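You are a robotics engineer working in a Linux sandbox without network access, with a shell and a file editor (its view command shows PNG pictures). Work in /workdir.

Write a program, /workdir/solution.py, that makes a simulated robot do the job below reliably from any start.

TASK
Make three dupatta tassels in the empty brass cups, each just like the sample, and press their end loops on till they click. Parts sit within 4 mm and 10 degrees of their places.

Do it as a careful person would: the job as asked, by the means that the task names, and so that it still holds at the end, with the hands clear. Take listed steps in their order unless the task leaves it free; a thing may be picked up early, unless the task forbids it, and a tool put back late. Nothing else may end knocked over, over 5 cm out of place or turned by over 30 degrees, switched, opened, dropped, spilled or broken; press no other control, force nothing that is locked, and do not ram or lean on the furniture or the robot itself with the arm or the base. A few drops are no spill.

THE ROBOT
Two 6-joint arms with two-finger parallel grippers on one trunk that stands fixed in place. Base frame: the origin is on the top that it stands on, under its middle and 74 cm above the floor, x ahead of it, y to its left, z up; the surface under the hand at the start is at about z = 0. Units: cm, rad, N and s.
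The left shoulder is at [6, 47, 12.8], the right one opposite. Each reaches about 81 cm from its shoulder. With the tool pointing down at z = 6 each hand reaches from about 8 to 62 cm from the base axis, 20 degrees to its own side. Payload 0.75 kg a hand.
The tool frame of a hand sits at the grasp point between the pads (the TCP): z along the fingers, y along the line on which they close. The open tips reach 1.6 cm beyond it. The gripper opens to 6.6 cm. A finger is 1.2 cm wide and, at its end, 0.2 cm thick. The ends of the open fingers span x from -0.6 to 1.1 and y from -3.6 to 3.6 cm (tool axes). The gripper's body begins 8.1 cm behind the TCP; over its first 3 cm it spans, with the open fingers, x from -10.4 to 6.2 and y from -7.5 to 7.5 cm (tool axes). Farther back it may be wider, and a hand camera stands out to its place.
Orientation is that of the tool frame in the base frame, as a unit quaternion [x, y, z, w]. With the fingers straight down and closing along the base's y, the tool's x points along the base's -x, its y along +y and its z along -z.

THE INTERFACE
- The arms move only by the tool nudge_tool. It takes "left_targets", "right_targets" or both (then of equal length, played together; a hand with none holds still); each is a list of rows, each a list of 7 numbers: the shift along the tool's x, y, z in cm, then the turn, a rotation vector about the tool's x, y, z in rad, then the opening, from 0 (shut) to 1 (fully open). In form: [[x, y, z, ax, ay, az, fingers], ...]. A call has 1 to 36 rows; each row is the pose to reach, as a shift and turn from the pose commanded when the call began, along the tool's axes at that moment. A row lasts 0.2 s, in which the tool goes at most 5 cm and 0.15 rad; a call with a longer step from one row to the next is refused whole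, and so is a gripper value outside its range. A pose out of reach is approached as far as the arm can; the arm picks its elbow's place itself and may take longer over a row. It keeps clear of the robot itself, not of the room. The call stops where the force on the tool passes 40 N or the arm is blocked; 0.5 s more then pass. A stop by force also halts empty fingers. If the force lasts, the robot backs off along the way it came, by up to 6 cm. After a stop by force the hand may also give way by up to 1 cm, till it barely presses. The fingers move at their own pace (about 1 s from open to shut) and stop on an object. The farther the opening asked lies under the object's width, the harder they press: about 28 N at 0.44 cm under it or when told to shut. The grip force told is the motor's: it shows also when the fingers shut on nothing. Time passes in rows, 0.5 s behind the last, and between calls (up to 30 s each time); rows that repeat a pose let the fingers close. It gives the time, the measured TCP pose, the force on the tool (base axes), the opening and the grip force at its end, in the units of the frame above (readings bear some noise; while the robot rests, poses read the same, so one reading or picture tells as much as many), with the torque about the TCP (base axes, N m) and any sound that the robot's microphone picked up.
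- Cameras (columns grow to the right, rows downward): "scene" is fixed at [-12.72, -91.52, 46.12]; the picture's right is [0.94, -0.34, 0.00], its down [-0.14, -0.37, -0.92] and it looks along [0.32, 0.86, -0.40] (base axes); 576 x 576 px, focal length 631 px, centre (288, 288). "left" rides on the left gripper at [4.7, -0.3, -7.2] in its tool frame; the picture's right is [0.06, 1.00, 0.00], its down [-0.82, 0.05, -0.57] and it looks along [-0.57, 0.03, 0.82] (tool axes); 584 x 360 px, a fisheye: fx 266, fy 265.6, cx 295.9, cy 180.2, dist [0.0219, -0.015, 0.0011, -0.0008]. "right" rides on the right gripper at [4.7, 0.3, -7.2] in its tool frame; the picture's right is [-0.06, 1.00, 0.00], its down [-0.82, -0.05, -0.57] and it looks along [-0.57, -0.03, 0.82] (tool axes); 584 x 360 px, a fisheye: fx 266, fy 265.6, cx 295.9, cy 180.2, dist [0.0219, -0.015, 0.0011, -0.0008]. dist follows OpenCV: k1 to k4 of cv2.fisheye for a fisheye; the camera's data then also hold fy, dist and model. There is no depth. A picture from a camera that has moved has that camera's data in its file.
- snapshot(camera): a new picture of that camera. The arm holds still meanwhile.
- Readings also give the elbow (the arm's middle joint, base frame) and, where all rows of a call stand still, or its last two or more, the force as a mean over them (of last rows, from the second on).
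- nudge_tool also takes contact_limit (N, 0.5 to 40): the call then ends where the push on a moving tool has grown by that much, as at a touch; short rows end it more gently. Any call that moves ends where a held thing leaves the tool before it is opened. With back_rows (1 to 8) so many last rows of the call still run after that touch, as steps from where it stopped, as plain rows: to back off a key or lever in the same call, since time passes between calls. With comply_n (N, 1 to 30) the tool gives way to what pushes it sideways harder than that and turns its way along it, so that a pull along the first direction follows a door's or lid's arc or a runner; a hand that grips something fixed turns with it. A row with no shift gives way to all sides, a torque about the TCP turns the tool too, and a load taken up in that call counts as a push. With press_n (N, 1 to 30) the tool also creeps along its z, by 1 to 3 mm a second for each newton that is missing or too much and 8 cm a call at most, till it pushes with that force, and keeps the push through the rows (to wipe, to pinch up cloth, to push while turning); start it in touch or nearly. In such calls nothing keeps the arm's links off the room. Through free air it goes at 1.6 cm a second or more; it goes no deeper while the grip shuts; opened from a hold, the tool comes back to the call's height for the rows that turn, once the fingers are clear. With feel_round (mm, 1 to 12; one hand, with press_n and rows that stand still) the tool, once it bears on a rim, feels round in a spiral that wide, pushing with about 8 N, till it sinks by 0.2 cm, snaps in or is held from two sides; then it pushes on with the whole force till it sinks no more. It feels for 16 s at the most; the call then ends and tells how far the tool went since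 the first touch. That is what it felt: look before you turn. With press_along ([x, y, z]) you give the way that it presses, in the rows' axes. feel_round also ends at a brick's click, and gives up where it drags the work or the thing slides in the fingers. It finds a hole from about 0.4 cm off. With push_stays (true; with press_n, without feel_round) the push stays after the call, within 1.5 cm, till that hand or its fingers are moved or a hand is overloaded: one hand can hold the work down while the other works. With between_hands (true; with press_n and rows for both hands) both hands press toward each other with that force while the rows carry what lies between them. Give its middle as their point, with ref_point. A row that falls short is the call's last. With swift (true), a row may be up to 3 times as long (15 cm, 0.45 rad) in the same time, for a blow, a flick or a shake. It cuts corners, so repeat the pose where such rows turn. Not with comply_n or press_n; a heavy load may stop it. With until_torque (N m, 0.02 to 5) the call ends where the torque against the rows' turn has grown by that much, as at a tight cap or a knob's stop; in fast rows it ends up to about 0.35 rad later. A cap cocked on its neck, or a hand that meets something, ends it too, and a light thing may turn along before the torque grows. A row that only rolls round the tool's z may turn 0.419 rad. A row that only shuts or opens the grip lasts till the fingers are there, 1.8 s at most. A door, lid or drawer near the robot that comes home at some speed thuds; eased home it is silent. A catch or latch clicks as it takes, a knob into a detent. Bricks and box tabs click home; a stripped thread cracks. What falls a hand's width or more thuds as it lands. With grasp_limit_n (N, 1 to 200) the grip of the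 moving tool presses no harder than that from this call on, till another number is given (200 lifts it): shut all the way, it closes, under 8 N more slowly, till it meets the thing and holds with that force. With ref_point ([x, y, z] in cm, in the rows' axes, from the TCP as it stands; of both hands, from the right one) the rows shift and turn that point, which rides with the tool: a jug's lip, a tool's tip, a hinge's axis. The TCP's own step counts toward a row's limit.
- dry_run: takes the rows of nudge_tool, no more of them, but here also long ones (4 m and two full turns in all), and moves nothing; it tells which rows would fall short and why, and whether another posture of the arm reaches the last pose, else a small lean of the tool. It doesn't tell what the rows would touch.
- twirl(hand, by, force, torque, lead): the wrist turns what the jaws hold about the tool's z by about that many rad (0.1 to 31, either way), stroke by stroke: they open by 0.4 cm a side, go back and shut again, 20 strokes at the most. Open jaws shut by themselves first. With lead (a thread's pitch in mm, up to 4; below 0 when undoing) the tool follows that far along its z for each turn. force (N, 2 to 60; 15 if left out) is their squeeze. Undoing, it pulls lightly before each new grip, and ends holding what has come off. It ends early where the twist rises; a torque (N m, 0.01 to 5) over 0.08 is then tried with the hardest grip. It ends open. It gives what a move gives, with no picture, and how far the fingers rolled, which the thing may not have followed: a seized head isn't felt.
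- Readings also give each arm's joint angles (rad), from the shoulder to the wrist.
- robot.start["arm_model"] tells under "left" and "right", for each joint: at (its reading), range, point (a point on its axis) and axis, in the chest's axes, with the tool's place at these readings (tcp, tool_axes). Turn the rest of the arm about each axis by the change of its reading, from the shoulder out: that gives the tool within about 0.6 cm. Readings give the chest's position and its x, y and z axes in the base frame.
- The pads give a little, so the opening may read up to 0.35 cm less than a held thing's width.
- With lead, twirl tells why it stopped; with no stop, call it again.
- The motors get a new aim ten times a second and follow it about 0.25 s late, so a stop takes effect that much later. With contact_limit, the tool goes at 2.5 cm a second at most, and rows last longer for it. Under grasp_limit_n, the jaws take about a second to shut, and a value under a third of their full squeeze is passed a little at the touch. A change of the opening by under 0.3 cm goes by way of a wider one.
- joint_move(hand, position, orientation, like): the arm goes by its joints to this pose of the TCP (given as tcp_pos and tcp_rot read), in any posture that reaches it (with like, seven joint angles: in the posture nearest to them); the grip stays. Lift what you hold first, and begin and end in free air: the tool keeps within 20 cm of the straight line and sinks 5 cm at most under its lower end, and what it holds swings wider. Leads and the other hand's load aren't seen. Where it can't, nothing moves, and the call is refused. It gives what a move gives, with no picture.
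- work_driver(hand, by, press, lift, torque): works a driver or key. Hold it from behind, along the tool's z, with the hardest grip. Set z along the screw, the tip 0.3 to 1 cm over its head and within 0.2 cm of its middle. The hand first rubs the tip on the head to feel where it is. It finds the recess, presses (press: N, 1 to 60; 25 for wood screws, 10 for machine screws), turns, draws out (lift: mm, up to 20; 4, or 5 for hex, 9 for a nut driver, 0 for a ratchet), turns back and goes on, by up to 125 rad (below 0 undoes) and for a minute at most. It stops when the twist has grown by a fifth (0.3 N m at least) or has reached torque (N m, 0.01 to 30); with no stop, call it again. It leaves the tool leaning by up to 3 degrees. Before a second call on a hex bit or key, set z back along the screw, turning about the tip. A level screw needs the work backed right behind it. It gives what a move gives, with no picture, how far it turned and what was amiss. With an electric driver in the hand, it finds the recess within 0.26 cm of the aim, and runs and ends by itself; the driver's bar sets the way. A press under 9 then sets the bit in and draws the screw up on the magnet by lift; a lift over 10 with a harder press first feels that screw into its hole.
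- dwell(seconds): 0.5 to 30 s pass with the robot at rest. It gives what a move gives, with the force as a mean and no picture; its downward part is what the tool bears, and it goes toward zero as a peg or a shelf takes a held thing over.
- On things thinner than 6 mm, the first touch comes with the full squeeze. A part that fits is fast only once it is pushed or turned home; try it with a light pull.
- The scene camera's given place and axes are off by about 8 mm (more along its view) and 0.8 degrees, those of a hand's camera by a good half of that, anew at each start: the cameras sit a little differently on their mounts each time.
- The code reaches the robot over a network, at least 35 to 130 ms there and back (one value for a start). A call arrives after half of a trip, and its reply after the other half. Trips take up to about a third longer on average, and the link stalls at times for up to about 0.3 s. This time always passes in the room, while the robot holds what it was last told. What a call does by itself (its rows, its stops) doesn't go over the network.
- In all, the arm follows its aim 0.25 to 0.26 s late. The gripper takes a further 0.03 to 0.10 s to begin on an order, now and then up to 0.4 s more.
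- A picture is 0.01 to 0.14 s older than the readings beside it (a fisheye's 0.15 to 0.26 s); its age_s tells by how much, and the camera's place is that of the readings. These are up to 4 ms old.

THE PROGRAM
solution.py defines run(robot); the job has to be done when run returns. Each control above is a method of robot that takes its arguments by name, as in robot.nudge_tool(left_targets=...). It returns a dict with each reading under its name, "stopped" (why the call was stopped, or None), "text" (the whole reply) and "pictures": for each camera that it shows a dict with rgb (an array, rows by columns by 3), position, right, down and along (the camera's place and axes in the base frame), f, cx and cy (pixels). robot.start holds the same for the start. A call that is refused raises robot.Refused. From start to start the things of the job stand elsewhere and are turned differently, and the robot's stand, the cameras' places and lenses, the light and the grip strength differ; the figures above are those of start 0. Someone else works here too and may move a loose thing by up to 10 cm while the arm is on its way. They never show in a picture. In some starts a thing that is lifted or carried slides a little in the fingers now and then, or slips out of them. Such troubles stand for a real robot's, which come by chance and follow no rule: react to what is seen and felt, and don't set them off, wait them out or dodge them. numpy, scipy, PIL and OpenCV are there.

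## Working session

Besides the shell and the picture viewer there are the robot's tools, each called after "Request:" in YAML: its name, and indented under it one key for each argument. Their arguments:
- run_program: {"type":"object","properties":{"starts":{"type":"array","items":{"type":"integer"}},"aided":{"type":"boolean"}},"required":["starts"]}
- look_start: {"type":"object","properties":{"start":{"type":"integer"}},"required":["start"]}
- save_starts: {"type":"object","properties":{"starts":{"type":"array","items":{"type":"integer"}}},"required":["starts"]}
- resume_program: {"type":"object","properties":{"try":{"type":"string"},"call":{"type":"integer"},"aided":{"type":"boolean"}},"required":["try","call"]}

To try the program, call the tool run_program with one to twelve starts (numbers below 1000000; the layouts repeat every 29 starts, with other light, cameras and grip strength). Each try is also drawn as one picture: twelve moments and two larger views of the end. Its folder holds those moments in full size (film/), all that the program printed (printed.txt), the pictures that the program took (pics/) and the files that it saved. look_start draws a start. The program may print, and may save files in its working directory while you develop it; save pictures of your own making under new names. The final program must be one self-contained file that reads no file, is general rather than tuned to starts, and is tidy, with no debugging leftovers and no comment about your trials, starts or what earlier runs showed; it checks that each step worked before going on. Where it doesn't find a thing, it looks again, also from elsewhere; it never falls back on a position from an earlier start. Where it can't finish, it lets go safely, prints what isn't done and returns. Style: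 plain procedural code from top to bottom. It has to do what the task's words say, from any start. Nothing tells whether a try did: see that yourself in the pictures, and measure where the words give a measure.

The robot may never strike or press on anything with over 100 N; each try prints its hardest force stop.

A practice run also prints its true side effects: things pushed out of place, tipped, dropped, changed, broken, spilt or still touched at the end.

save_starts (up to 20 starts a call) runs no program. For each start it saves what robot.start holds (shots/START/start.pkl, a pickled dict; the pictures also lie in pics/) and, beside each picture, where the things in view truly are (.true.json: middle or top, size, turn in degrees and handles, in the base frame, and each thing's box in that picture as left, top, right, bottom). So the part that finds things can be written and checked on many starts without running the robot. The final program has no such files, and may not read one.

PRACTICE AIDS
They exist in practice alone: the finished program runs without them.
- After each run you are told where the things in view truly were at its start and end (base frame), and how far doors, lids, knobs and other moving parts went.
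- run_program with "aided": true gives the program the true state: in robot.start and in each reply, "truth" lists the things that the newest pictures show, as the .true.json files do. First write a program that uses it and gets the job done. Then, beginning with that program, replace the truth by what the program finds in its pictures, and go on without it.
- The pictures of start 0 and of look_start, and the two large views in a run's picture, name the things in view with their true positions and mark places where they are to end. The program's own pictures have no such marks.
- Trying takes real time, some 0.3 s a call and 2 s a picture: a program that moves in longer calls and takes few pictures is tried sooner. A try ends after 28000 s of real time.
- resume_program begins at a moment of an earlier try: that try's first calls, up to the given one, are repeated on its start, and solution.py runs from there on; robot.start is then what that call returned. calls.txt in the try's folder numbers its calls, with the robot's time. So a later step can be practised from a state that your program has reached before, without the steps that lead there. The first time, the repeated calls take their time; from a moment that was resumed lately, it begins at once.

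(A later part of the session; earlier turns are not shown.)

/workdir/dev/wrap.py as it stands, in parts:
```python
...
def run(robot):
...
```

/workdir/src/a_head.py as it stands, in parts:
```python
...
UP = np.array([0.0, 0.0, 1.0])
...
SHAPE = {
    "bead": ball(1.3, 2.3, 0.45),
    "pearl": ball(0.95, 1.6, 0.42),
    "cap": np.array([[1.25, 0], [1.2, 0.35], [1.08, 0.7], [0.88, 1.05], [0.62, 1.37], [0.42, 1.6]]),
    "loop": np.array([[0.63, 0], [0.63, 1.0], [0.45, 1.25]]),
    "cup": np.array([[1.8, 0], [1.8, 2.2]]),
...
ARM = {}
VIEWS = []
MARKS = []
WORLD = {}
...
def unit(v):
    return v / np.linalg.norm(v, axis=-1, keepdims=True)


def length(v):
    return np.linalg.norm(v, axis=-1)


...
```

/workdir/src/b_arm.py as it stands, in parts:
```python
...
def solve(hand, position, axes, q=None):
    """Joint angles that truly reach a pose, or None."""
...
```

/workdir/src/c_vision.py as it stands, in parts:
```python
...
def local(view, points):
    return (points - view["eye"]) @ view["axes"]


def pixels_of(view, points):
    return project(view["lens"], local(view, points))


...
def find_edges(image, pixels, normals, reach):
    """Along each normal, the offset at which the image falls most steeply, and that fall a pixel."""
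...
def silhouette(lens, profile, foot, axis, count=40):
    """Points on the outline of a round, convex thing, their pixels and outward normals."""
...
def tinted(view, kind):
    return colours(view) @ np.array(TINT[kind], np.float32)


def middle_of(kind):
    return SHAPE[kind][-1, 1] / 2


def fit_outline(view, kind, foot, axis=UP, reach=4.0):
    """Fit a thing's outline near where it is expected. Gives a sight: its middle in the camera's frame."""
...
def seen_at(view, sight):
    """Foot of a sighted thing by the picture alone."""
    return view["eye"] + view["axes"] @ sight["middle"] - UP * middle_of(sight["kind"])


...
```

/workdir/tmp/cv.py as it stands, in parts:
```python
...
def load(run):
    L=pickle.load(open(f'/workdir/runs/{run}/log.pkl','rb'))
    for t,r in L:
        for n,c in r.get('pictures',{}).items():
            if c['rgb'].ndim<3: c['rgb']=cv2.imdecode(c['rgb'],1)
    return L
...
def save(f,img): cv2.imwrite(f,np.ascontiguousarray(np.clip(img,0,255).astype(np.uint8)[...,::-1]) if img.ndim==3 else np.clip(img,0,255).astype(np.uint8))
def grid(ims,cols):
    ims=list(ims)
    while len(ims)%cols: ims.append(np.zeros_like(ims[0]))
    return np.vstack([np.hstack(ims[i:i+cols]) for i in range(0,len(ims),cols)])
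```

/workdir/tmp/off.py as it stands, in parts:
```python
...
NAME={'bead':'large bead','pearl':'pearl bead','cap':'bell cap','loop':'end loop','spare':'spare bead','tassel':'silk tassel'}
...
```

```bash
cd /workdir; cut -c1-230 runs/007_start22/out.txt | grep -v '^     ' | head -60; grep '^     ' runs/007_start22/out.txt | tail -45; tail -5 runs/007_start2/out.txt | cut -c1-200; ls runs/007_start22/pics | wc -l
```

```text
[('cap', 14, array([40.72, -9.33,  0.35])), ('bead', 13, array([ 26.13, -14.91,   0.41])), ('bead', 12, array([40.02, 16.66,  0.03])), ('cap', 12, array([49.63,  7.28, -0.03])), ('loop', 11, array([ 30.17, -15.89,   0.41])), ('pea
[array([32.62,  3.12,  4.  ]), array([32.62, 10.12,  4.  ]), array([32.62, 17.12,  4.  ])] [array([33.07, 34.83,  0.8 ]), array([33.38, 40.62,  0.8 ]), array([33.68, 46.42,  0.8 ])] [46.62 23.62  0.  ]
tassel left 92.3 goal [29.48 41.53 19.  ] err [-0.16  0.04  0.15] rot [-0.04 -0.04 -0.29] lag+ [ 7.53  4.6   1.81 -3.64  3.81  4.24] lag- [-12.22 -25.51 -20.51  -0.98  -8.75   5.52]
tassel left 94.6 goal [30.23 43.09 18.  ] err [0.12 0.45 0.2 ] rot [ 0.63 -0.36  0.97] lag+ [7.53 9.44 1.81 9.48 8.09 4.24] lag- [ -3.5  -25.51 -15.76  -0.98  -8.75  -5.03]
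tassel left 98.2 goal [29.46 39.8  18.  ] err [-0.07 -0.13  0.01] rot [ 0.1   0.32 -0.33] lag+ [2.78 7.42 1.81 9.48 2.67 9.78] lag- [ -3.5  -25.51 -12.27  -5.59  -8.75  -5.03]
sample left 102.1 goal [40.56 27.12 20.  ] err [ 0.02 -0.12 -0.34] rot [-0.    0.69 -0.24] lag+ [ 4.2  -2.35  3.95 -4.97  2.67  9.78] lag- [ -3.5  -25.51 -12.27  -5.59 -12.01   7.73]
sample left 104.4 goal [40.65 24.14 18.  ] err [0.04 0.01 0.07] rot [-0.42 -0.06  0.2 ] lag+ [ 6.23 -0.78  3.95 -4.97  5.92  5.4 ] lag- [ -3.5  -25.51 -12.19  -6.92 -12.01   7.73]
sample left 105.9 goal [42.64 23.97 15.  ] err [-0.06  0.11 -0.16] rot [-0.27 -0.02 -0.05] lag+ [ 6.23  1.66 -5.44 -4.97  5.92 -3.12] lag- [ -0.6  -25.51 -12.19  -0.9   -1.63   7.73]
sample left 107.4 goal [42.64 23.97 11.  ] err [-0.17 -0.24 -0.05] rot [-0.   -0.04 -0.28] lag+ [ -1.52   0.8   -6.54  -4.97   5.92 -10.09] lag- [ -0.6  -25.51 -12.19   3.88  -2.55   7.73]
sample left 109.4 goal [41.64 24.05 19.  ] err [-0.03  0.09 -0.37] rot [0.18 0.39 0.58] lag+ [ -1.52   0.8   -6.54  -1.2    2.   -10.09] lag- [ -1.5  -31.63 -15.07   3.88  -2.55  -5.37]
cup left 114.2 goal [32.62 17.12 10.  ] err [ 0.01 -0.06  0.23] rot [-0.08 -0.27 -0.16] lag+ [ -3.4    4.76  -3.84   2.11   2.   -10.09] lag- [ -1.5  -31.63 -15.07   3.88  -4.96  -6.1 ]
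 trim left 115.2 goal [32.62 17.12 10.  ] err [ 0.02 -0.04 -0.05] rot [-0.1  -0.17 -0.04] lag+ [-3.4   3.12 -5.43  2.11  2.   -7.69] lag- [ -1.54 -31.63 -15.07   3.88   1.12  -6.1 ]
 trim left 116.1 goal [32.62 17.12 10.  ] err [-0.05 -0.13  0.16] rot [ 0.06 -0.16 -0.4 ] lag+ [-3.4   3.12 -5.43  2.11 -4.01 -2.77] lag- [ -4.28 -30.31 -10.16   3.88   1.12  -6.1 ]
 trim left 117.1 goal [32.62 17.12 10.  ] err [ 0.03 -0.06  0.01] rot [ 0.14  0.07 -0.1 ] lag+ [-3.4   1.   -2.52  2.11 -4.01  1.99] lag- [ -3.62 -30.31 -10.16  -0.22  -0.43  -6.1 ]
cup left 119.5 goal [32.62 17.12  8.  ] err [ 0.17  0.02 -0.03] rot [-0.56 -0.05  0.25] lag+ [ 2.93  0.58 -2.52  2.11  8.37 -1.44] lag- [ -3.62 -30.31 -13.01  -0.15  -0.43  -6.1 ]
 trim left 120.5 goal [32.62 17.12  8.  ] err [-0.08  0.06 -0.09] rot [ 0.16  0.21 -0.06] lag+ [ 0.6   0.58 -2.52  2.37  1.04 -1.44] lag- [ -3.62 -31.93 -12.15  -0.15  -0.43  -5.53]
 trim left 121.5 goal [32.62 17.12  8.  ] err [ 0.01  0.08 -0.04] rot [0.07 0.22 0.1 ] lag+ [ 0.6   0.58 -2.52  2.37  1.04  2.46] lag- [ -1.48 -32.36 -11.89  -5.23  -2.73  -5.53]
 trim left 122.5 goal [32.62 17.12  8.  ] err [ 0.    0.04 -0.  ] rot [ 0.12  0.21 -0.22] lag+ [ 1.83  0.58 -2.52  2.37  1.04  2.46] lag- [ -1.48 -32.02 -11.89  -9.56  -4.72   3.02]
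cup left 125.0 goal [32.62 17.12  8.  ] err [-0.01 -0.11 -0.1 ] rot [-0.24  0.11  0.28] lag+ [ 1.83 -2.23 -2.52 -1.78  5.73  2.46] lag- [ -1.94 -32.02 -12.03  -9.56  -4.72  -0.44]
 trim left 126.0 goal [32.62 17.12  8.  ] err [ 0.12  0.2  -0.05] rot [ 0.77 -0.15 -0.14] lag+ [ 1.83 -2.23 -2.52 -1.78 -0.81  2.46] lag- [ -1.94 -34.13  -9.9    3.24  -4.72  -3.01]
 trim left 127.0 goal [32.62 17.12  8.  ] err [ 0.08 -0.02  0.04] rot [ 0.2  -0.03  0.07] lag+ [ 2.08 -2.23 -2.52  0.51 -0.81  2.46] lag- [ -1.94 -34.51  -9.9    3.24  -4.36  -4.57]
 trim left 128.0 goal [32.62 17.12  8.  ] err [ 0.09 -0.06  0.07] rot [ 0.1  -0.12 -0.19] lag+ [ 2.08 -2.23 -1.05  2.08  2.09  2.46] lag- [ -1.94 -34.51  -9.9    3.24  -4.36  -1.4 ]
bead right 138.3 goal [ 26.13 -14.91   8.  ] err [-0.16 -0.06 -0.06] rot [-0.19  0.08  0.02] lag+ [ 0.49  3.86 -2.35  3.33 -0.87  0.1 ] lag- [ -2.95 -23.81 -12.21  -2.14  -5.93  -5.92]
bead right 139.8 goal [ 26.13 -14.91   5.  ] err [ 0.09 -0.02 -0.  ] rot [-0.16  0.12  0.01] lag+ [ 0.49  1.91  1.26 -0.95 -0.87  0.1 ] lag- [  0.34 -23.81 -12.21  -2.14 -11.04   1.04]
bead right 142.4 goal [ 26.09 -15.91   5.2 ] err [ 0.07  0.05 -0.14] rot [-0.22 -0.24 -0.15] lag+ [ 0.49 -2.54  1.97  2.1   8.22  0.1 ] lag- [ -3.5  -23.81 -12.21  -2.14 -11.04  -3.08]
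bead right 146.2 goal [ 25.25 -15.38   5.2 ] err [ 0.04 -0.06  0.06] rot [-0.09  0.08 -0.08] lag+ [ 2.74 -0.2   1.97  2.1   6.22 10.01] lag- [ -3.5  -23.81 -11.45 -11.07 -11.04  -3.08]
bead right 149.4 goal [ 26.13 -14.91   5.  ] err [-0.01 -0.13 -0.11] rot [-0.2   0.3   0.17] lag+ [ 2.74 -1.97  1.97 -0.94  3.88 10.01] lag- [ -0.4  -23.81 -13.06 -11.07 -11.04   4.68]
bead right 151.6 goal [ 26.66 -14.07   6.  ] err [ 0.16 -0.15 -0.11] rot [-0.42 -0.55 -0.16] lag+ [ 2.44 -3.03  1.97 -0.94  6.19  2.39] lag- [ -0.4  -23.81 -15.5   -0.35 -11.04   4.68]
pearl right 158.0 goal [ 25.82 -23.6    8.  ] err [0.07 0.13 0.12] rot [ 0.43 -0.4  -0.29] lag+ [-1.79 -0.91  1.41  8.06  6.19  2.39] lag- [ -0.4  -23.81 -15.5   -0.35  -2.34 -10.87]
pearl right 159.6 goal [ 25.82 -23.6    5.  ] err [-0.15 -0.03  0.06] rot [0.12 0.12 0.24] lag+ [-1.79  4.6  -1.5  -3.49  6.19  2.39] lag- [ -0.62 -23.81 -15.5   -0.35  -4.78   2.15]
pearl right 162.2 goal [ 25.65 -24.59   5.2 ] err [-0.    0.03 -0.03] rot [-0.01  0.03  0.16] lag+ [-1.79  2.35 -1.5  -4.04  5.02  2.39] lag- [ -0.97 -23.81 -14.28  -0.35  -4.78   4.78]
pearl right 166.1 goal [ 24.88 -23.94   5.2 ] err [ 0.14 -0.04  0.13] rot [ 0.1  -0.17  0.04] lag+ [ 4.08  6.68 -1.5  -3.39  6.59  8.73] lag- [ -0.97 -23.81 -14.    -0.35  -4.78   4.78]
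pearl right 169.3 goal [ 25.82 -23.6    5.  ] err [-0.02 -0.12 -0.2 ] rot [-0.58  0.11 -0.25] lag+ [ 4.08  0.26 -1.5   2.76  4.17  8.73] lag- [ -2.06 -23.81 -14.11  -0.35  -4.78  -4.38]
pearl right 171.3 goal [ 26.47 -22.84   6.  ] err [ 0.09 -0.03  0.04] rot [ 0.01  0.17 -0.14] lag+ [ 4.08 -1.1  -1.5   0.98  0.44  8.73] lag- [  1.72 -23.81 -10.85  -0.35  -4.78  -2.04]
loop right 177.8 goal [ 30.17 -15.89   8.  ] err [-0.11  0.15  0.17] rot [-0.07  0.08 -0.02] lag+ [-1.71 -0.01  4.58  5.48  0.44  8.73] lag- [  1.72 -23.81 -10.85  -0.35 -13.77 -11.36]
loop right 179.3 goal [ 30.17 -15.89   5.  ] err [-0.15  0.11  0.05] rot [-0.02 -0.23  0.51] lag+ [-1.71  1.99  3.38  9.08  0.44  8.73] lag- [ -3.63 -23.81 -10.85  -0.35 -12.4   -9.95]
loop right 181.9 goal [ 30.04 -16.88   5.2 ] err [ 0.04 -0.09 -0.1 ] rot [-0.11  0.04 -0.37] lag+ [-1.71  1.11  0.81  8.56  5.29  8.73] lag- [ -2.89 -23.81 -10.85  -0.35 -12.4  -13.02]
loop right 185.7 goal [ 29.25 -16.26   5.2 ] err [ 0.15 -0.21 -0.15] rot [ 0.01  0.27 -0.6 ] lag+ [ 5.36 -1.36  0.81  8.56  6.92  6.05] lag- [ -2.89 -23.81 -12.36  -3.49 -12.4  -13.02]
loop right 188.9 goal [ 30.17 -15.89   5.  ] err [-0.11 -0.01 -0.07] rot [0.15 0.23 0.35] lag+ [ 5.36 -0.76  0.81  3.01  9.64  6.05] lag- [ -2.69 -23.81 -16.18  -3.49 -12.4   -3.83]
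loop right 191.1 goal [ 30.79 -15.1    6.  ] err [ 0.1  -0.13  0.04] rot [-0.19 -0.17 -0.28] lag+ [5.36 0.46 0.81 3.01 8.67 2.06] lag- [ -2.69 -23.81 -17.14  -0.2  -12.4   -3.83]
END t 214.6 calls 129 pics 50 cpu 31
     pearl 23 [-0.04 -0.42  0.25] [ 0.03 -0.11  0.01] 0.75
     spare 15 [-0.14 -0.83  0.16] [-0.02 -0.33  0.01] 0.82
     cap 11 [-0.75 -0.64  0.23] [-0.15 -0.2   0.05] 0.92
     bead 22 [-0.2  -0.29  0.12] [-0.02 -0.06 -0.01] 0.75
     pearl 22 [-0.36 -0.12  0.26] [-0.05 -0.02  0.01] 0.72
     loop 9 [ 0.18 -0.08 -0.14] [-0.1   0.08  0.  ] 1.0
     cap 12 [-0.9  -0.95  0.55] [-0.03 -0.11  0.05] 1.0
     bead 21 [-0.12 -0.42  0.31] [ 0.   -0.02 -0.01] 0.79
     loop 9 [ 0.1   0.12 -0.17] [-0.02 -0.05 -0.01] 0.9
     pearl 21 [-0.07 -0.09  0.2 ] [-0.   -0.02  0.01] 0.92
     spare 17 [-0.22 -0.65  0.3 ] [-0.02 -0.17  0.01] 0.8
     loop 10 [ 0.3  -0.24 -0.43] [-0.08  0.05  0.  ] 0.93
     bead 21 [-0.05 -0.26  0.29] [-0.02 -0.02 -0.01] 0.9
     loop 10 [ 0.06  0.12 -0.26] [-0.04 -0.04 -0.01] 0.91
     pearl 19 [-0.02 -0.02  0.19] [-0.01 -0.01  0.01] 1.0
     spare 18 [-0.16 -0.53  0.4 ] [-0.03 -0.1   0.01] 1.0
     loop 9 [ 0.13 -0.2  -0.32] [-0.05  0.05  0.  ] 1.0
     pearl 12 [-0.58  0.32 -0.46] [-0.1   0.1  -0.02] 0.75
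     cap 15 [-0.85 -0.68  0.6 ] [-0.1  -0.09  0.05] 1.0
     bead 26 [-0.01 -0.12  0.12] [ 0.   -0.04 -0.01] 0.82
     loop 12 [ 0.07  0.08 -0.28] [-0.05 -0.05 -0.01] 0.81
     spare 22 [-0.14 -0.42  0.31] [-0.03 -0.12  0.01] 1.0
     cap 20 [ 0.11 -0.07  0.18] [ 0.17  0.13 -0.  ] 0.62
     cap 16 [-0.86 -0.72  0.42] [-0.14 -0.15  0.05] 0.95
     bead 32 [-0.01 -0.21  0.16] [ 0.01 -0.06 -0.01] 0.92
     loop 14 [ 0.04  0.05 -0.16] [-0.05 -0.06 -0.01] 0.93
     spare 25 [-0.16 -0.53  0.25] [-0.04 -0.19  0.01] 0.85
     bead 28 [ 0.08 -0.25  0.11] [ 0.03 -0.06 -0.01] 0.66
     loop 14 [ 0.01  0.   -0.05] [ 0.   -0.06 -0.01] 1.0
     spare 23 [ 0.   -0.74  0.25] [ 0.03 -0.19  0.01] 1.0
     loop 6 [-0.03  0.01 -0.03] [ 0.07 -0.1   0.  ] 0.96
     cap 15 [-0.84 -0.45  0.29] [-0.18 -0.11  0.05] 0.88
     bead 38 [-0.14 -0.17  0.2 ] [ 0.   -0.03 -0.01] 0.98
     loop 14 [ 0.06  0.05 -0.09] [-0.05  0.   -0.01] 1.0
     spare 27 [-0.28 -0.38  0.19] [-0.08 -0.14  0.01] 0.94
     cap 17 [-0.87 -0.63  0.67] [-0.06 -0.03  0.05] 1.0
     bead 29 [ 0.02 -0.11  0.16] [ 0.01 -0.03 -0.01] 0.9
     loop 13 [ 0.04  0.05 -0.22] [-0.03 -0.03 -0.01] 0.65
     spare 24 [-0.09 -0.34  0.31] [-0.02 -0.07  0.01] 1.0
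     pearl 10 [ 0.12  0.25 -0.11] [ 0.01  0.1  -0.02] 0.6
     cap 18 [-0.67 -0.41  0.78] [-0.02  0.02  0.05] 0.92
     bead 25 [ 0.05 -0.02  0.12] [ 0.02  0.   -0.01] 0.88
     loop 12 [ 0.02  0.02 -0.11] [ 0.01  0.01 -0.01] 0.92
     spare 23 [ 0.   -0.15  0.28] [ 0.   -0.02  0.01] 1.0
     cap 22 [ 0.24 -0.39  0.33] [ 0.25 -0.21 -0.  ] 0.71
           ~~~~~~~~~~~~^^
Refused: row 1 steps farther than a row can; nothing moved
END t 176.0 calls 111 pics 41 cpu 28
114
```

```bash
cd /workdir; tail -28 runs/007_start2/out.txt | cut -c1-160 | grep -v '^     '; cat >> tmp/off.py <<'E'
def state(run):
    S=pickle.load(open(f'/workdir/runs/{run}/state.pkl','rb'))
    ARM.clear();ARM.update(S['ARM']);VIEWS[:]=S['VIEWS'];MARKS[:]=S['MARKS'];WORLD.clear();WORLD.update(S['WORLD'])
    F=[f for f in sorted(glob.glob(f'/workdir/runs/{run}/pics/*.png')) if not f.endswith('scene.png') and '/000_' not in f]
    S['files']=F
    return S
def rgb(S,v):
    if 'rgb' not in v: v['rgb']=np.ascontiguousarray(cv2.imread(S['files'][v['n']])[...,::-1])
    return v['rgb']
def side(S,v,foot,w,z0,z1,ppc,axis=UP):
    """picture resampled on the upright plane through foot facing the camera"""
    a=unit(np.cross(foot-v['eye'],axis))
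    u,z=np.meshgrid(np.arange(-w*ppc,w*ppc+.1)/ppc,np.arange(z1*ppc,z0*ppc-.1,-1)/ppc)
    p=pixels_of(v,foot+u[...,None]*a+z[...,None]*axis).astype(np.float32)
    return cv2.remap(rgb(S,v),p,None,cv2.INTER_CUBIC)
E
cd tmp; cat > t3.py <<'E'
from off import *
S=state('007_start22')
print([(v['n'],v['tag']) for v in S['ALL'][21:]],len(S['files']))
save('a.png',grid([rgb(S,v) for v in S['ALL'][21:33]],3))
E
python3 t3.py
```

```text
Traceback (most recent call last):
  File "solution.py", line 803, in run
    try: main(Spy(robot))
  File "solution.py", line 849, in main
    around(h,kind,m['foot'],[(0,25,0,8),(0,25,0,5),(30,35,1,5.2),(-30,35,1,5.2),(0,0,0,5),(0,-20,-1,6)],kind=='cap')
    ~~~~~~^^^^^^^^^^^^^^^^^^^^^^^^^^^^^^^^^^^^^^^^^^^^^^^^^^^^^^^^^^^^^^^^^^^^^^^^^^^^^^^^^^^^^^^^^^^^^^^^^^^^^^^^^^
  File "solution.py", line 836, in around
    try: look(h,tag,p,A,[up(h),(np.r_[p[:2],25],A)] if first else None,tr)
  File "solution.py", line 812, in look
    go(h,*(via or []),(p,R));rep(h,tag,p,R)
    ~~^^^^^^^^^^^^^^^^^^^^^^
  File "solution.py", line 268, in go
    reply = drive(hand, goals, **options)
  File "solution.py", line 201, in drive
    reply = send(hand, aims + [aim] * settle, **options)
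  File "solution.py", line 223, in send
    reply = WORLD["robot"].nudge_tool(**{hand + "_targets": rows}, **options)
  File "solution.py", line 784, in call
    r=getattr(s.r,n)(**k)
Refused: row 1 steps farther than a row can; nothing moved
END t 176.0 calls 111 pics 41 cpu 28
[(21, 'tassel'), (22, 'tassel'), (23, 'tassel'), (24, 'sample'), (25, 'sample'), (26, 'sample'), (27, 'sample'), (28, 'sample'), (29, 'cup'), (30, 'cup'), (31, 'cup'), (32, 'bead'), (33, 'bead'), (34, 'bead'), (35, 'bead'), (36, 'bead'), (37, 'bead'), (38, 'pearl'), (39, 'pearl'), (40, 'pearl'), (41, 'pearl'), (42, 'pearl'), (43, 'pearl'), (44, 'loop'), (45, 'loop'), (46, 'loop'), (47, 'loop'), (48, 'loop'), (49, 'loop')] 50
```

View /workdir/tmp/a.png

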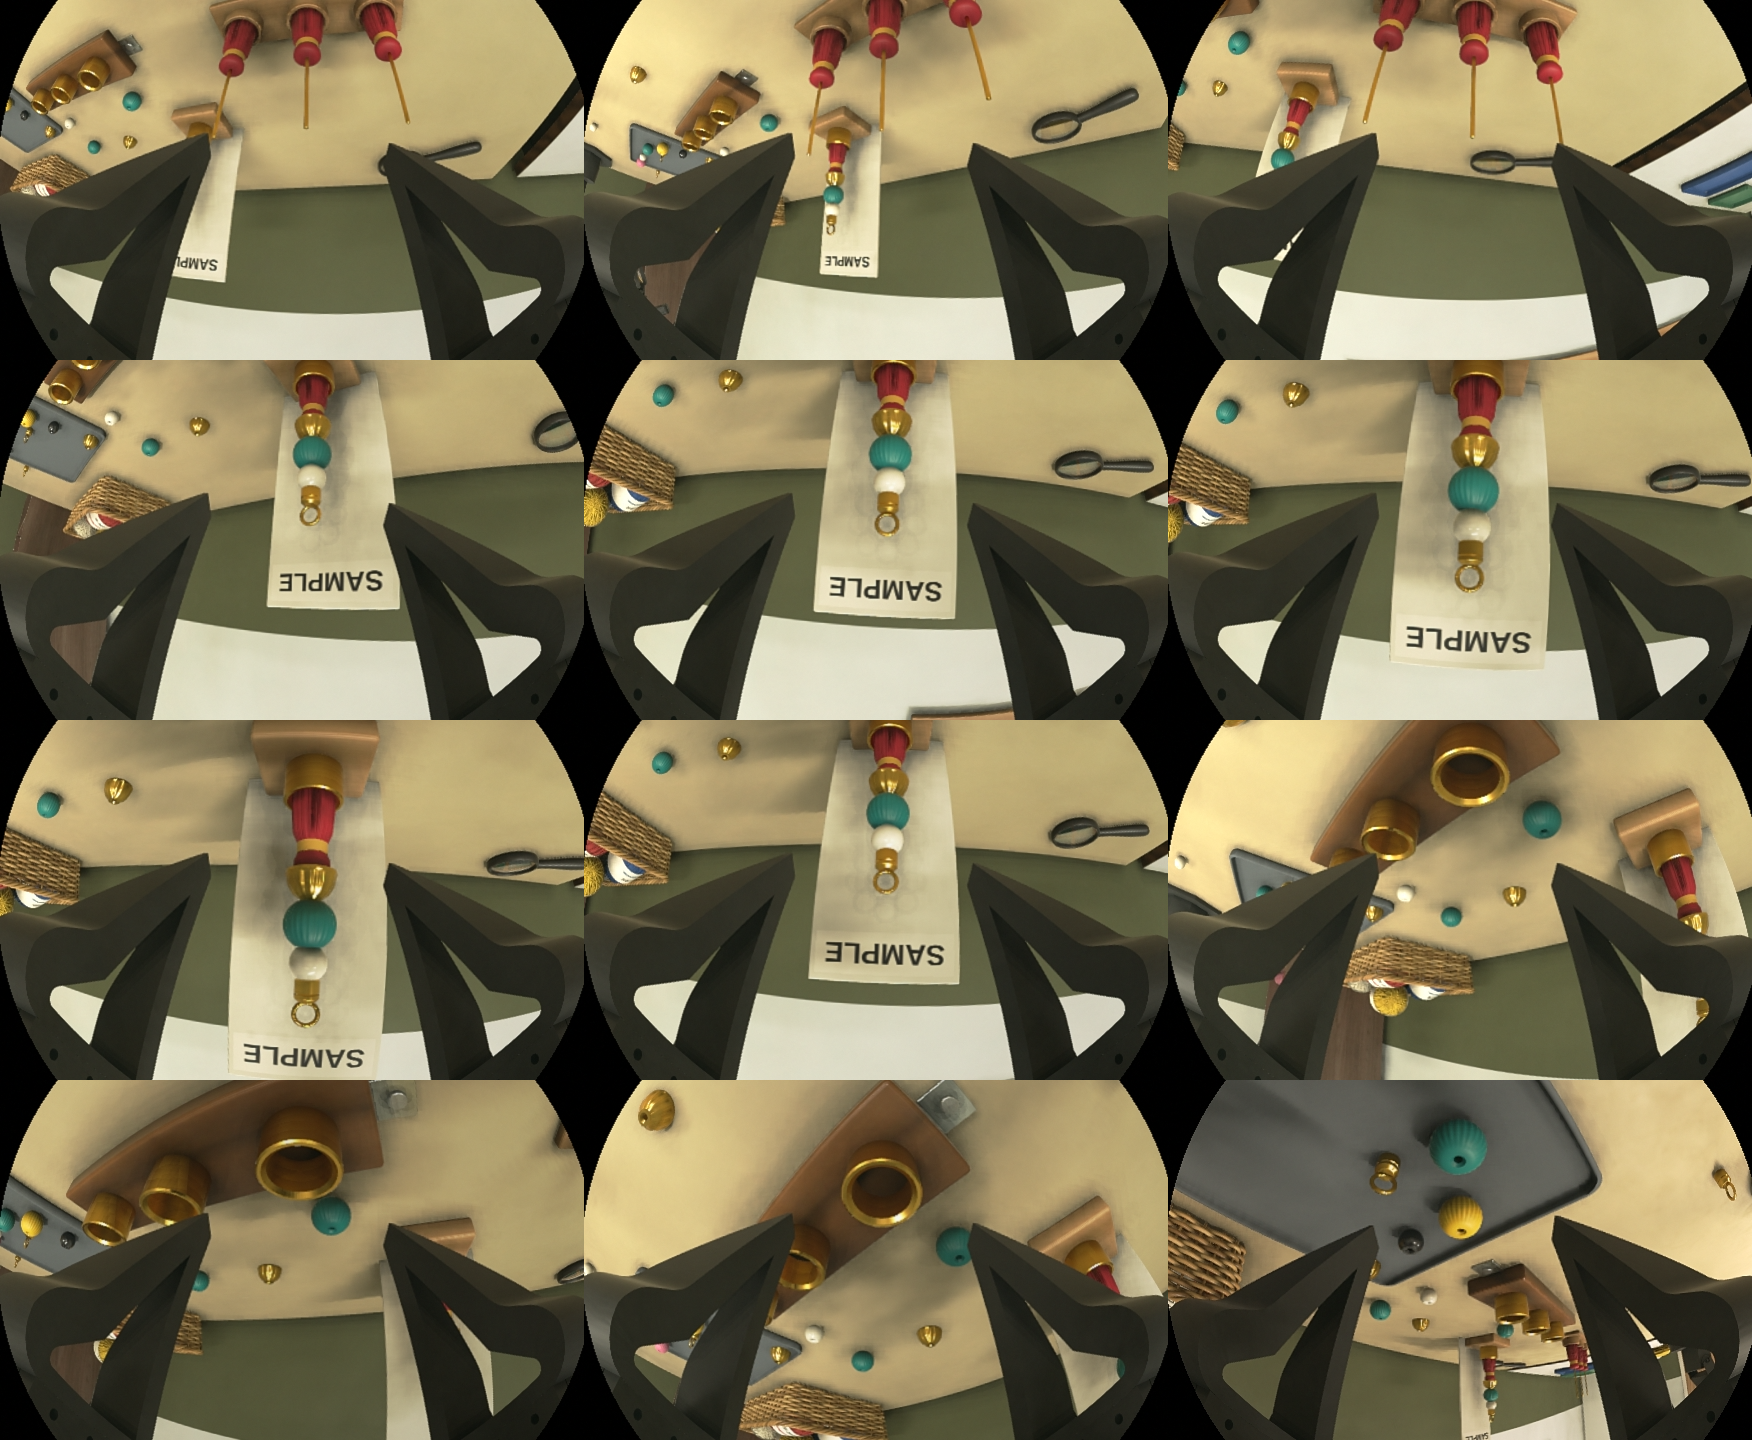

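```bash
cd /workdir/tmp; cat > t3.py <<'E'
from off import *
S=state('007_start22');A=S['ALL']
def tri(views,kind,foot):
    for it in range(3):
        M=np.zeros((3,3));b=np.zeros(3)
        for v in views:
            rgb(S,v);s=fit_outline(v,kind,foot,reach=8)
            d=unit(v['axes']@s['middle']);P=np.eye(3)-np.outer(d,d);M+=P;b+=P@v['eye']
            if it==2: print(v['n'],seen_at(v,s),round(s['match'],2))
        foot=np.linalg.solve(M,b)-UP*middle_of(kind)
    return foot
for v in A[:21]: rgb(S,v)
f=tri(A[24:29]+[A[7],A[9]],'bead',np.array([46.62,23.62,9.3]));print(f)
def ruled(im,w,z0,z1,ppc):
    im=im.copy()
    for z in np.arange(np.ceil(z0),z1,.5):
        y=int(round((z1-z)*ppc));cv2.line(im,(0,y),(12 if z%1 else 25,y),(0,0,255))
        if z%1==0: cv2.putText(im,str(int(z)),(26,y+4),0,.4,(0,0,255));cv2.line(im,(im.shape[1]-25,y),(im.shape[1],y),(0,0,255))
    return im
ims=[ruled(side(S,v,f*[1,1,0],2.5,0,17,60),2.5,0,17,60) for v in (A[27],A[26])]
ims+=[ruled(side(S,v,np.array([33.73,41.02,0]),2.5,0,17,60),2.5,0,17,60) for v in A[21:24]]
save('a.png',np.hstack(ims))
E
python3 t3.py
```

```text
Traceback (most recent call last):
  File "/workdir/tmp/t3.py", line 13, in <module>
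    f=tri(A[24:29]+[A[7],A[9]],'bead',np.array([46.62,23.62,9.3]));print(f)
  File "/workdir/tmp/t3.py", line 8, in tri
    d=unit(v['axes']@s['middle']);P=np.eye(3)-np.outer(d,d);M+=P;b+=P@v['eye']
                     ~^^^^^^^^^^
TypeError: 'NoneType' object is not subscriptable
```

View /workdir/tmp/a.png

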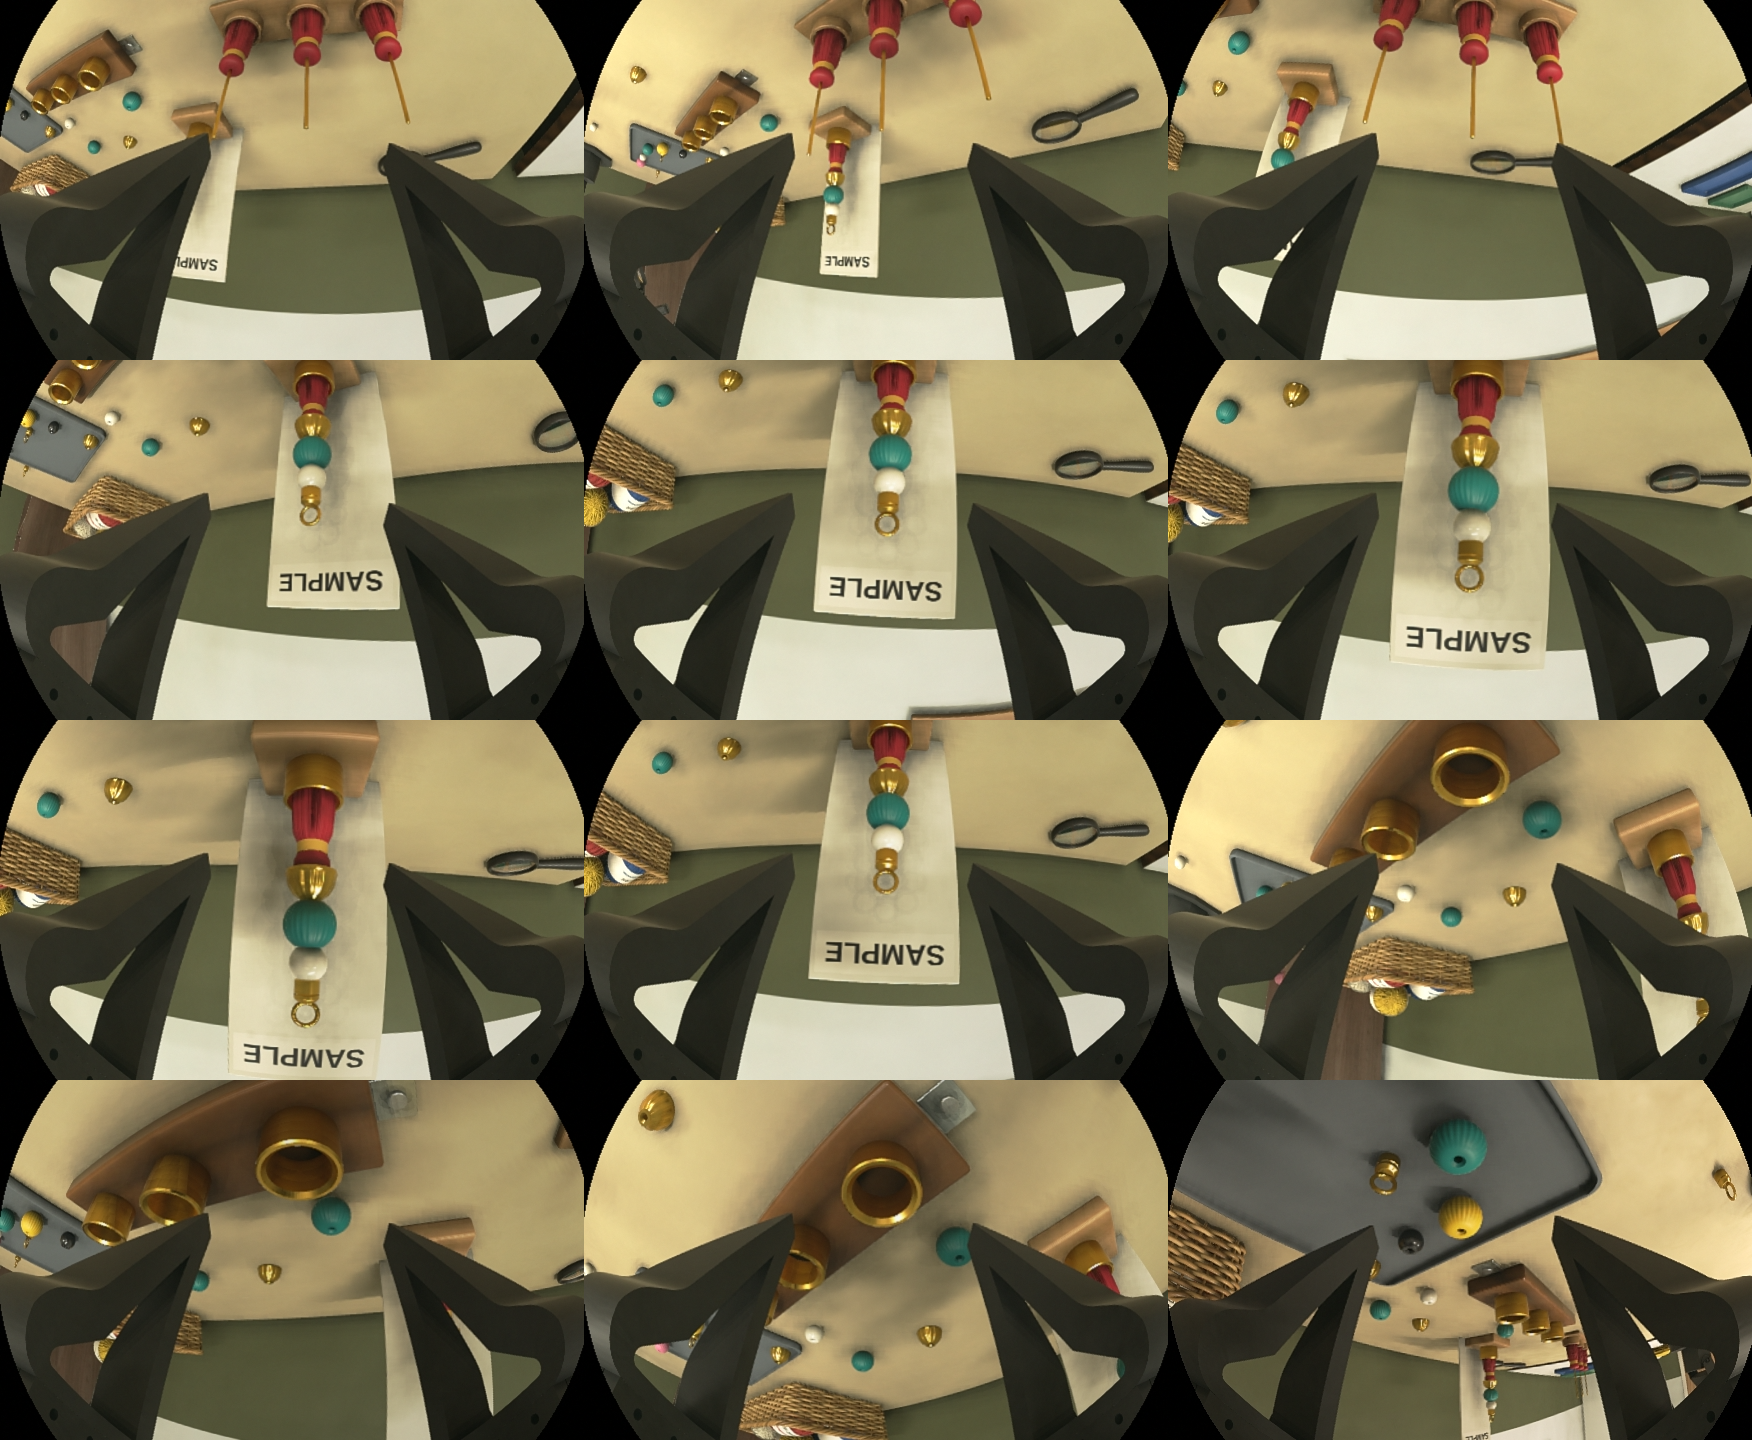

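```bash
cd /workdir/tmp; sed -i 's/A\[24:29\]+\[A\[7\],A\[9\]\]/A[24:29]+[A[7],A[22]]/; s/^            d=unit(v/            if not s: continue\n            d=unit(v/' t3.py; rm a.png; python3 t3.py
```

```text
24 [47.69 23.68  9.3 ] 0.22
25 [47.43 23.68  9.39] 0.1
26 [47.27 23.73  9.39] 0.15
27 [47.09 23.61  9.29] 0.1
28 [47.52 23.71  9.48] 0.18
22 [48.1  23.4   9.79] 0.8
[47.67 23.67  9.39]
```

View /workdir/tmp/a.png

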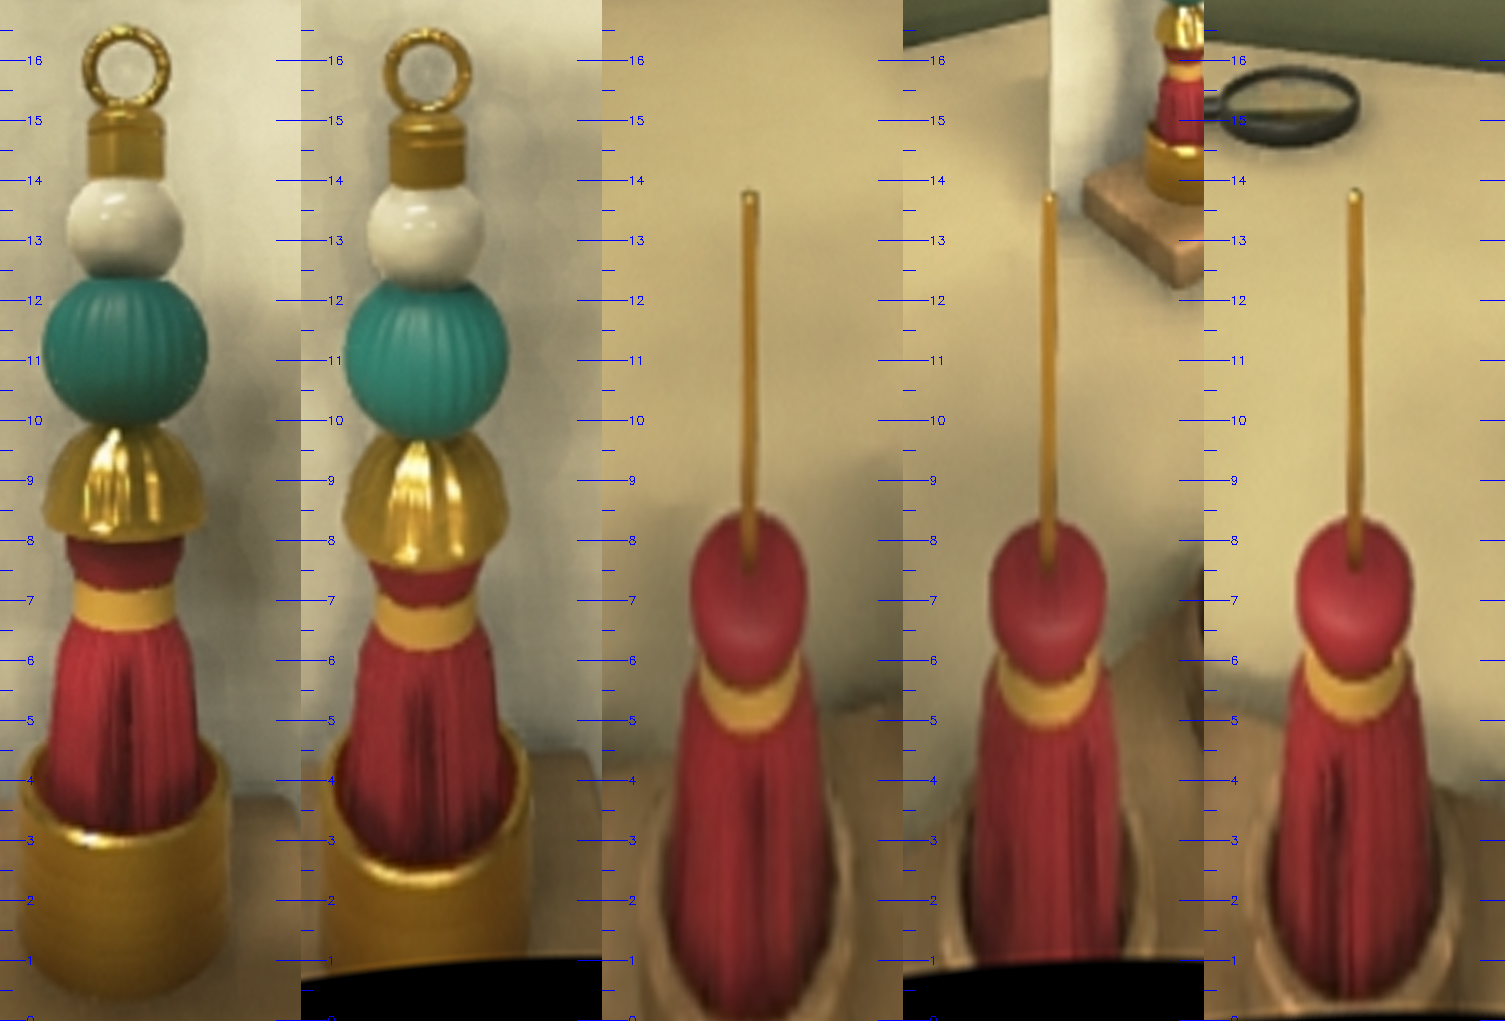

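```bash
cd /workdir/tmp; cat > t4.py <<'E'
from off import *
def crop(S,v,X,w,n=200):
    d=unit(X-v['eye']);a=unit(np.cross(d,UP));b=np.cross(a,d)
    u,z=np.meshgrid(np.linspace(-w,w,n),np.linspace(w,-w,n))
    return cv2.remap(rgb(S,v),pixels_of(v,X+u[...,None]*a+z[...,None]*b).astype(np.float32),None,cv2.INTER_CUBIC)
ims=[]
for run in('007_start22','007_start2'):
    S=state(run);A=S['ALL'];print([(v['n'],v['tag']) for v in A[21:]])
    for v in A[21:]:
        if v['tag'] in NAME and v['tag']!='tassel' and (run=='007_start22' or v['tag']=='cap'):
            m=min([m for m in MARKS if m['kind']==v['tag']],key=lambda m:length(m['foot']-v['tcp']))
            ims.append(crop(S,v,m['foot']+UP*1.1,1.75,210))
    if run=='007_start22': cups=[crop(S,v,WORLD['cups'][2]-UP*.5,2.5,210) for v in A if v['tag']=='cup']
save('a.png',grid(ims+cups,6))
E
rm a.png; python3 t4.py
```

```text
[(21, 'tassel'), (22, 'tassel'), (23, 'tassel'), (24, 'sample'), (25, 'sample'), (26, 'sample'), (27, 'sample'), (28, 'sample'), (29, 'cup'), (30, 'cup'), (31, 'cup'), (32, 'bead'), (33, 'bead'), (34, 'bead'), (35, 'bead'), (36, 'bead'), (37, 'bead'), (38, 'pearl'), (39, 'pearl'), (40, 'pearl'), (41, 'pearl'), (42, 'pearl'), (43, 'pearl'), (44, 'loop'), (45, 'loop'), (46, 'loop'), (47, 'loop'), (48, 'loop'), (49, 'loop')]
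[(21, 'tassel'), (22, 'tassel'), (23, 'tassel'), (24, 'sample'), (25, 'sample'), (26, 'sample'), (27, 'sample'), (28, 'sample'), (29, 'cup'), (30, 'cup'), (31, 'cup'), (32, 'cap'), (33, 'cap'), (34, 'cap'), (35, 'cap'), (36, 'cap'), (37, 'cap'), (38, 'bead'), (39, 'bead'), (40, 'bead')]
```

View /workdir/tmp/a.png

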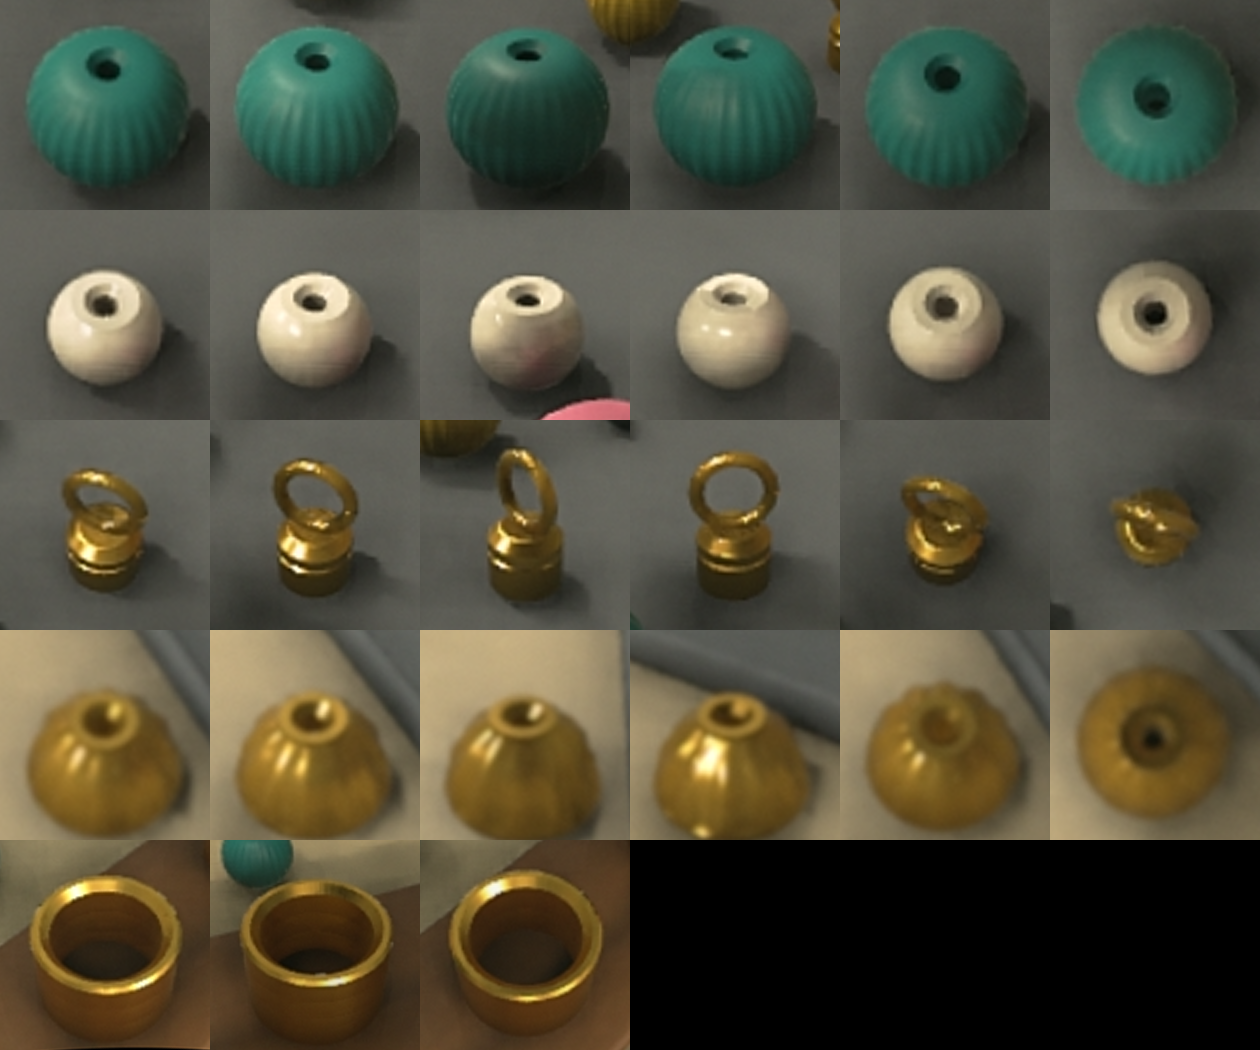

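```bash
cd /workdir/tmp; cat > t5.py <<'E'
from off import *
from scipy.optimize import least_squares
def prof(kind,p):
    if kind in('bead','pearl'):
        H=2.3 if kind=='bead' else 1.6
        a=np.linspace(-1,1,15)*np.arcsin(min(H/2/p[1],1));return np.c_[p[0]*np.cos(a),H/2+p[1]*np.sin(a)]
    if kind=='cap': return np.c_[p,[0,.3,.6,.9,1.2,1.4,1.6]]
    if kind=='loop': return np.array([[p[0],0],[p[0],1.0],[.42,1.3]])
P0=dict(bead=[1.33,1.22],pearl=[.97,.97],cap=[1.25,1.23,1.17,1.05,.87,.7,.52],loop=[.6])
for kind in P0:
    D=[];SHAPE[kind]=prof(kind,P0[kind])
    for run in('007_start22','007_start2'):
        S=state(run)
        for v in S['ALL'][21:]:
            for m in MARKS:
                if m['kind']==kind and m['count']>3 and length(m['foot']-v['eye'])<17 and local(v,m['foot'])[2]>3:
                    rgb(S,v);s=fit_outline(v,kind,m['foot'],reach=6)
                    if not s or s['shown']<.9: continue if kind!='loop' or not s or s['shown']<.5 else None
    
E
cat > t5.py <<'E'
from off import *
from scipy.optimize import least_squares
def prof(kind,p):
    if kind in('bead','pearl'):
        H=2.3 if kind=='bead' else 1.6
        a=np.linspace(-1,1,15)*np.arcsin(min(H/2/p[1],1));return np.c_[p[0]*np.cos(a),H/2+p[1]*np.sin(a)]
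    if kind=='cap': return np.c_[p,[0,.3,.6,.9,1.2,1.4,1.6]]
    if kind=='loop': return np.array([[p[0],0],[p[0],1.0],[.42,1.3]])
P0=dict(bead=[1.33,1.22],pearl=[.97,.97],cap=[1.25,1.23,1.17,1.05,.87,.7,.52],loop=[.6])
for kind in P0:
    D=[];SHAPE[kind]=prof(kind,P0[kind])
    for run in('007_start22','007_start2'):
        S=state(run)
        for v in S['ALL'][21:]:
            for m in MARKS:
                if m['kind']==kind and m['count']>3 and length(m['foot']-v['eye'])<17 and local(v,m['foot'])[2]>3:
                    rgb(S,v);s=fit_outline(v,kind,m['foot'],reach=6)
                    if not s or s['shown']<(.5 if kind=='loop' else .9) or s['match']<.6: continue
                    ax=UP@v['axes'];mid=unit(s['middle'])*length(local(v,m['foot']+UP*middle_of(kind)))
                    f=s['middle']-ax*middle_of(kind);pts,px,n=silhouette(v['lens'],SHAPE[kind],f,ax,60)
                    o,fa=find_edges(tinted(v,kind),px,n,3);k=fa>.012
                    if kind=='loop': k&=(pts-f)@ax<1
                    D.append((run[-2:],v['lens'],mid,ax,(px+n*o[:,None])[k],length(s['middle'])-length(mid)))
    def res(x):
        out=[];pr=prof(kind,x[:len(P0[kind])])
        for i,(r,lens,mid,ax,E,_) in enumerate(D):
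            dx=x[len(P0[kind])+2*i:][:2];e1=unit(np.cross(mid,ax));e2=unit(np.cross(mid,e1))
            _,px,n=silhouette(lens,pr,mid-ax*middle_of(kind)+dx[0]*e1+dx[1]*e2,ax,200)
            k=length(E[:,None]-px).argmin(1);out.append(((E-px[k])*n[k]).sum(1))
        return np.concatenate(out)
    s=least_squares(res,np.r_[P0[kind],np.zeros(2*len(D))],loss='cauchy',f_scale=.5,x_scale=.01,diff_step=None,max_nfev=12)
    print(kind,len(D),s.x[:len(P0[kind])].round(3).tolist(),'med',np.median(abs(s.fun)).round(2),[(d[0],round(float(d[-1]),2)) for d in D])
E
time python3 t5.py
```

```text
bead 13 [1.317, 1.301] med 0.24 [('22', -0.11), ('22', -0.25), ('22', -0.15), ('22', -0.06), ('22', -0.05), ('22', 0.11), ('22', -0.1), ('22', -0.15), ('22', 0.05), ('22', 0.16), ('t2', 0.35), ('t2', 0.18), ('t2', 0.13)]
pearl 7 [0.962, 0.956] med 0.14 [('22', 0.06), ('22', 0.16), ('22', 0.09), ('22', -0.04), ('22', 0.13), ('22', 0.11), ('22', 0.1)]
cap 6 [1.342, 1.305, 1.203, 1.062, 0.839, -0.199, 0.52] med 0.22 [('t2', -0.39), ('t2', -0.44), ('t2', -0.44), ('t2', -0.51), ('t2', -0.55), ('t2', -1.0)]
loop 14 [0.62] med 0.17 [('22', -0.3), ('22', -0.35), ('22', -0.45), ('22', -0.43), ('22', -0.14), ('22', -0.13), ('22', -0.3), ('22', -0.29), ('22', -0.49), ('22', -0.46), ('22', -0.24), ('22', -0.37), ('t2', -0.16), ('t2', -0.16)]
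real	0m22.682s
user	0m17.721s
sys	0m0.643s
```

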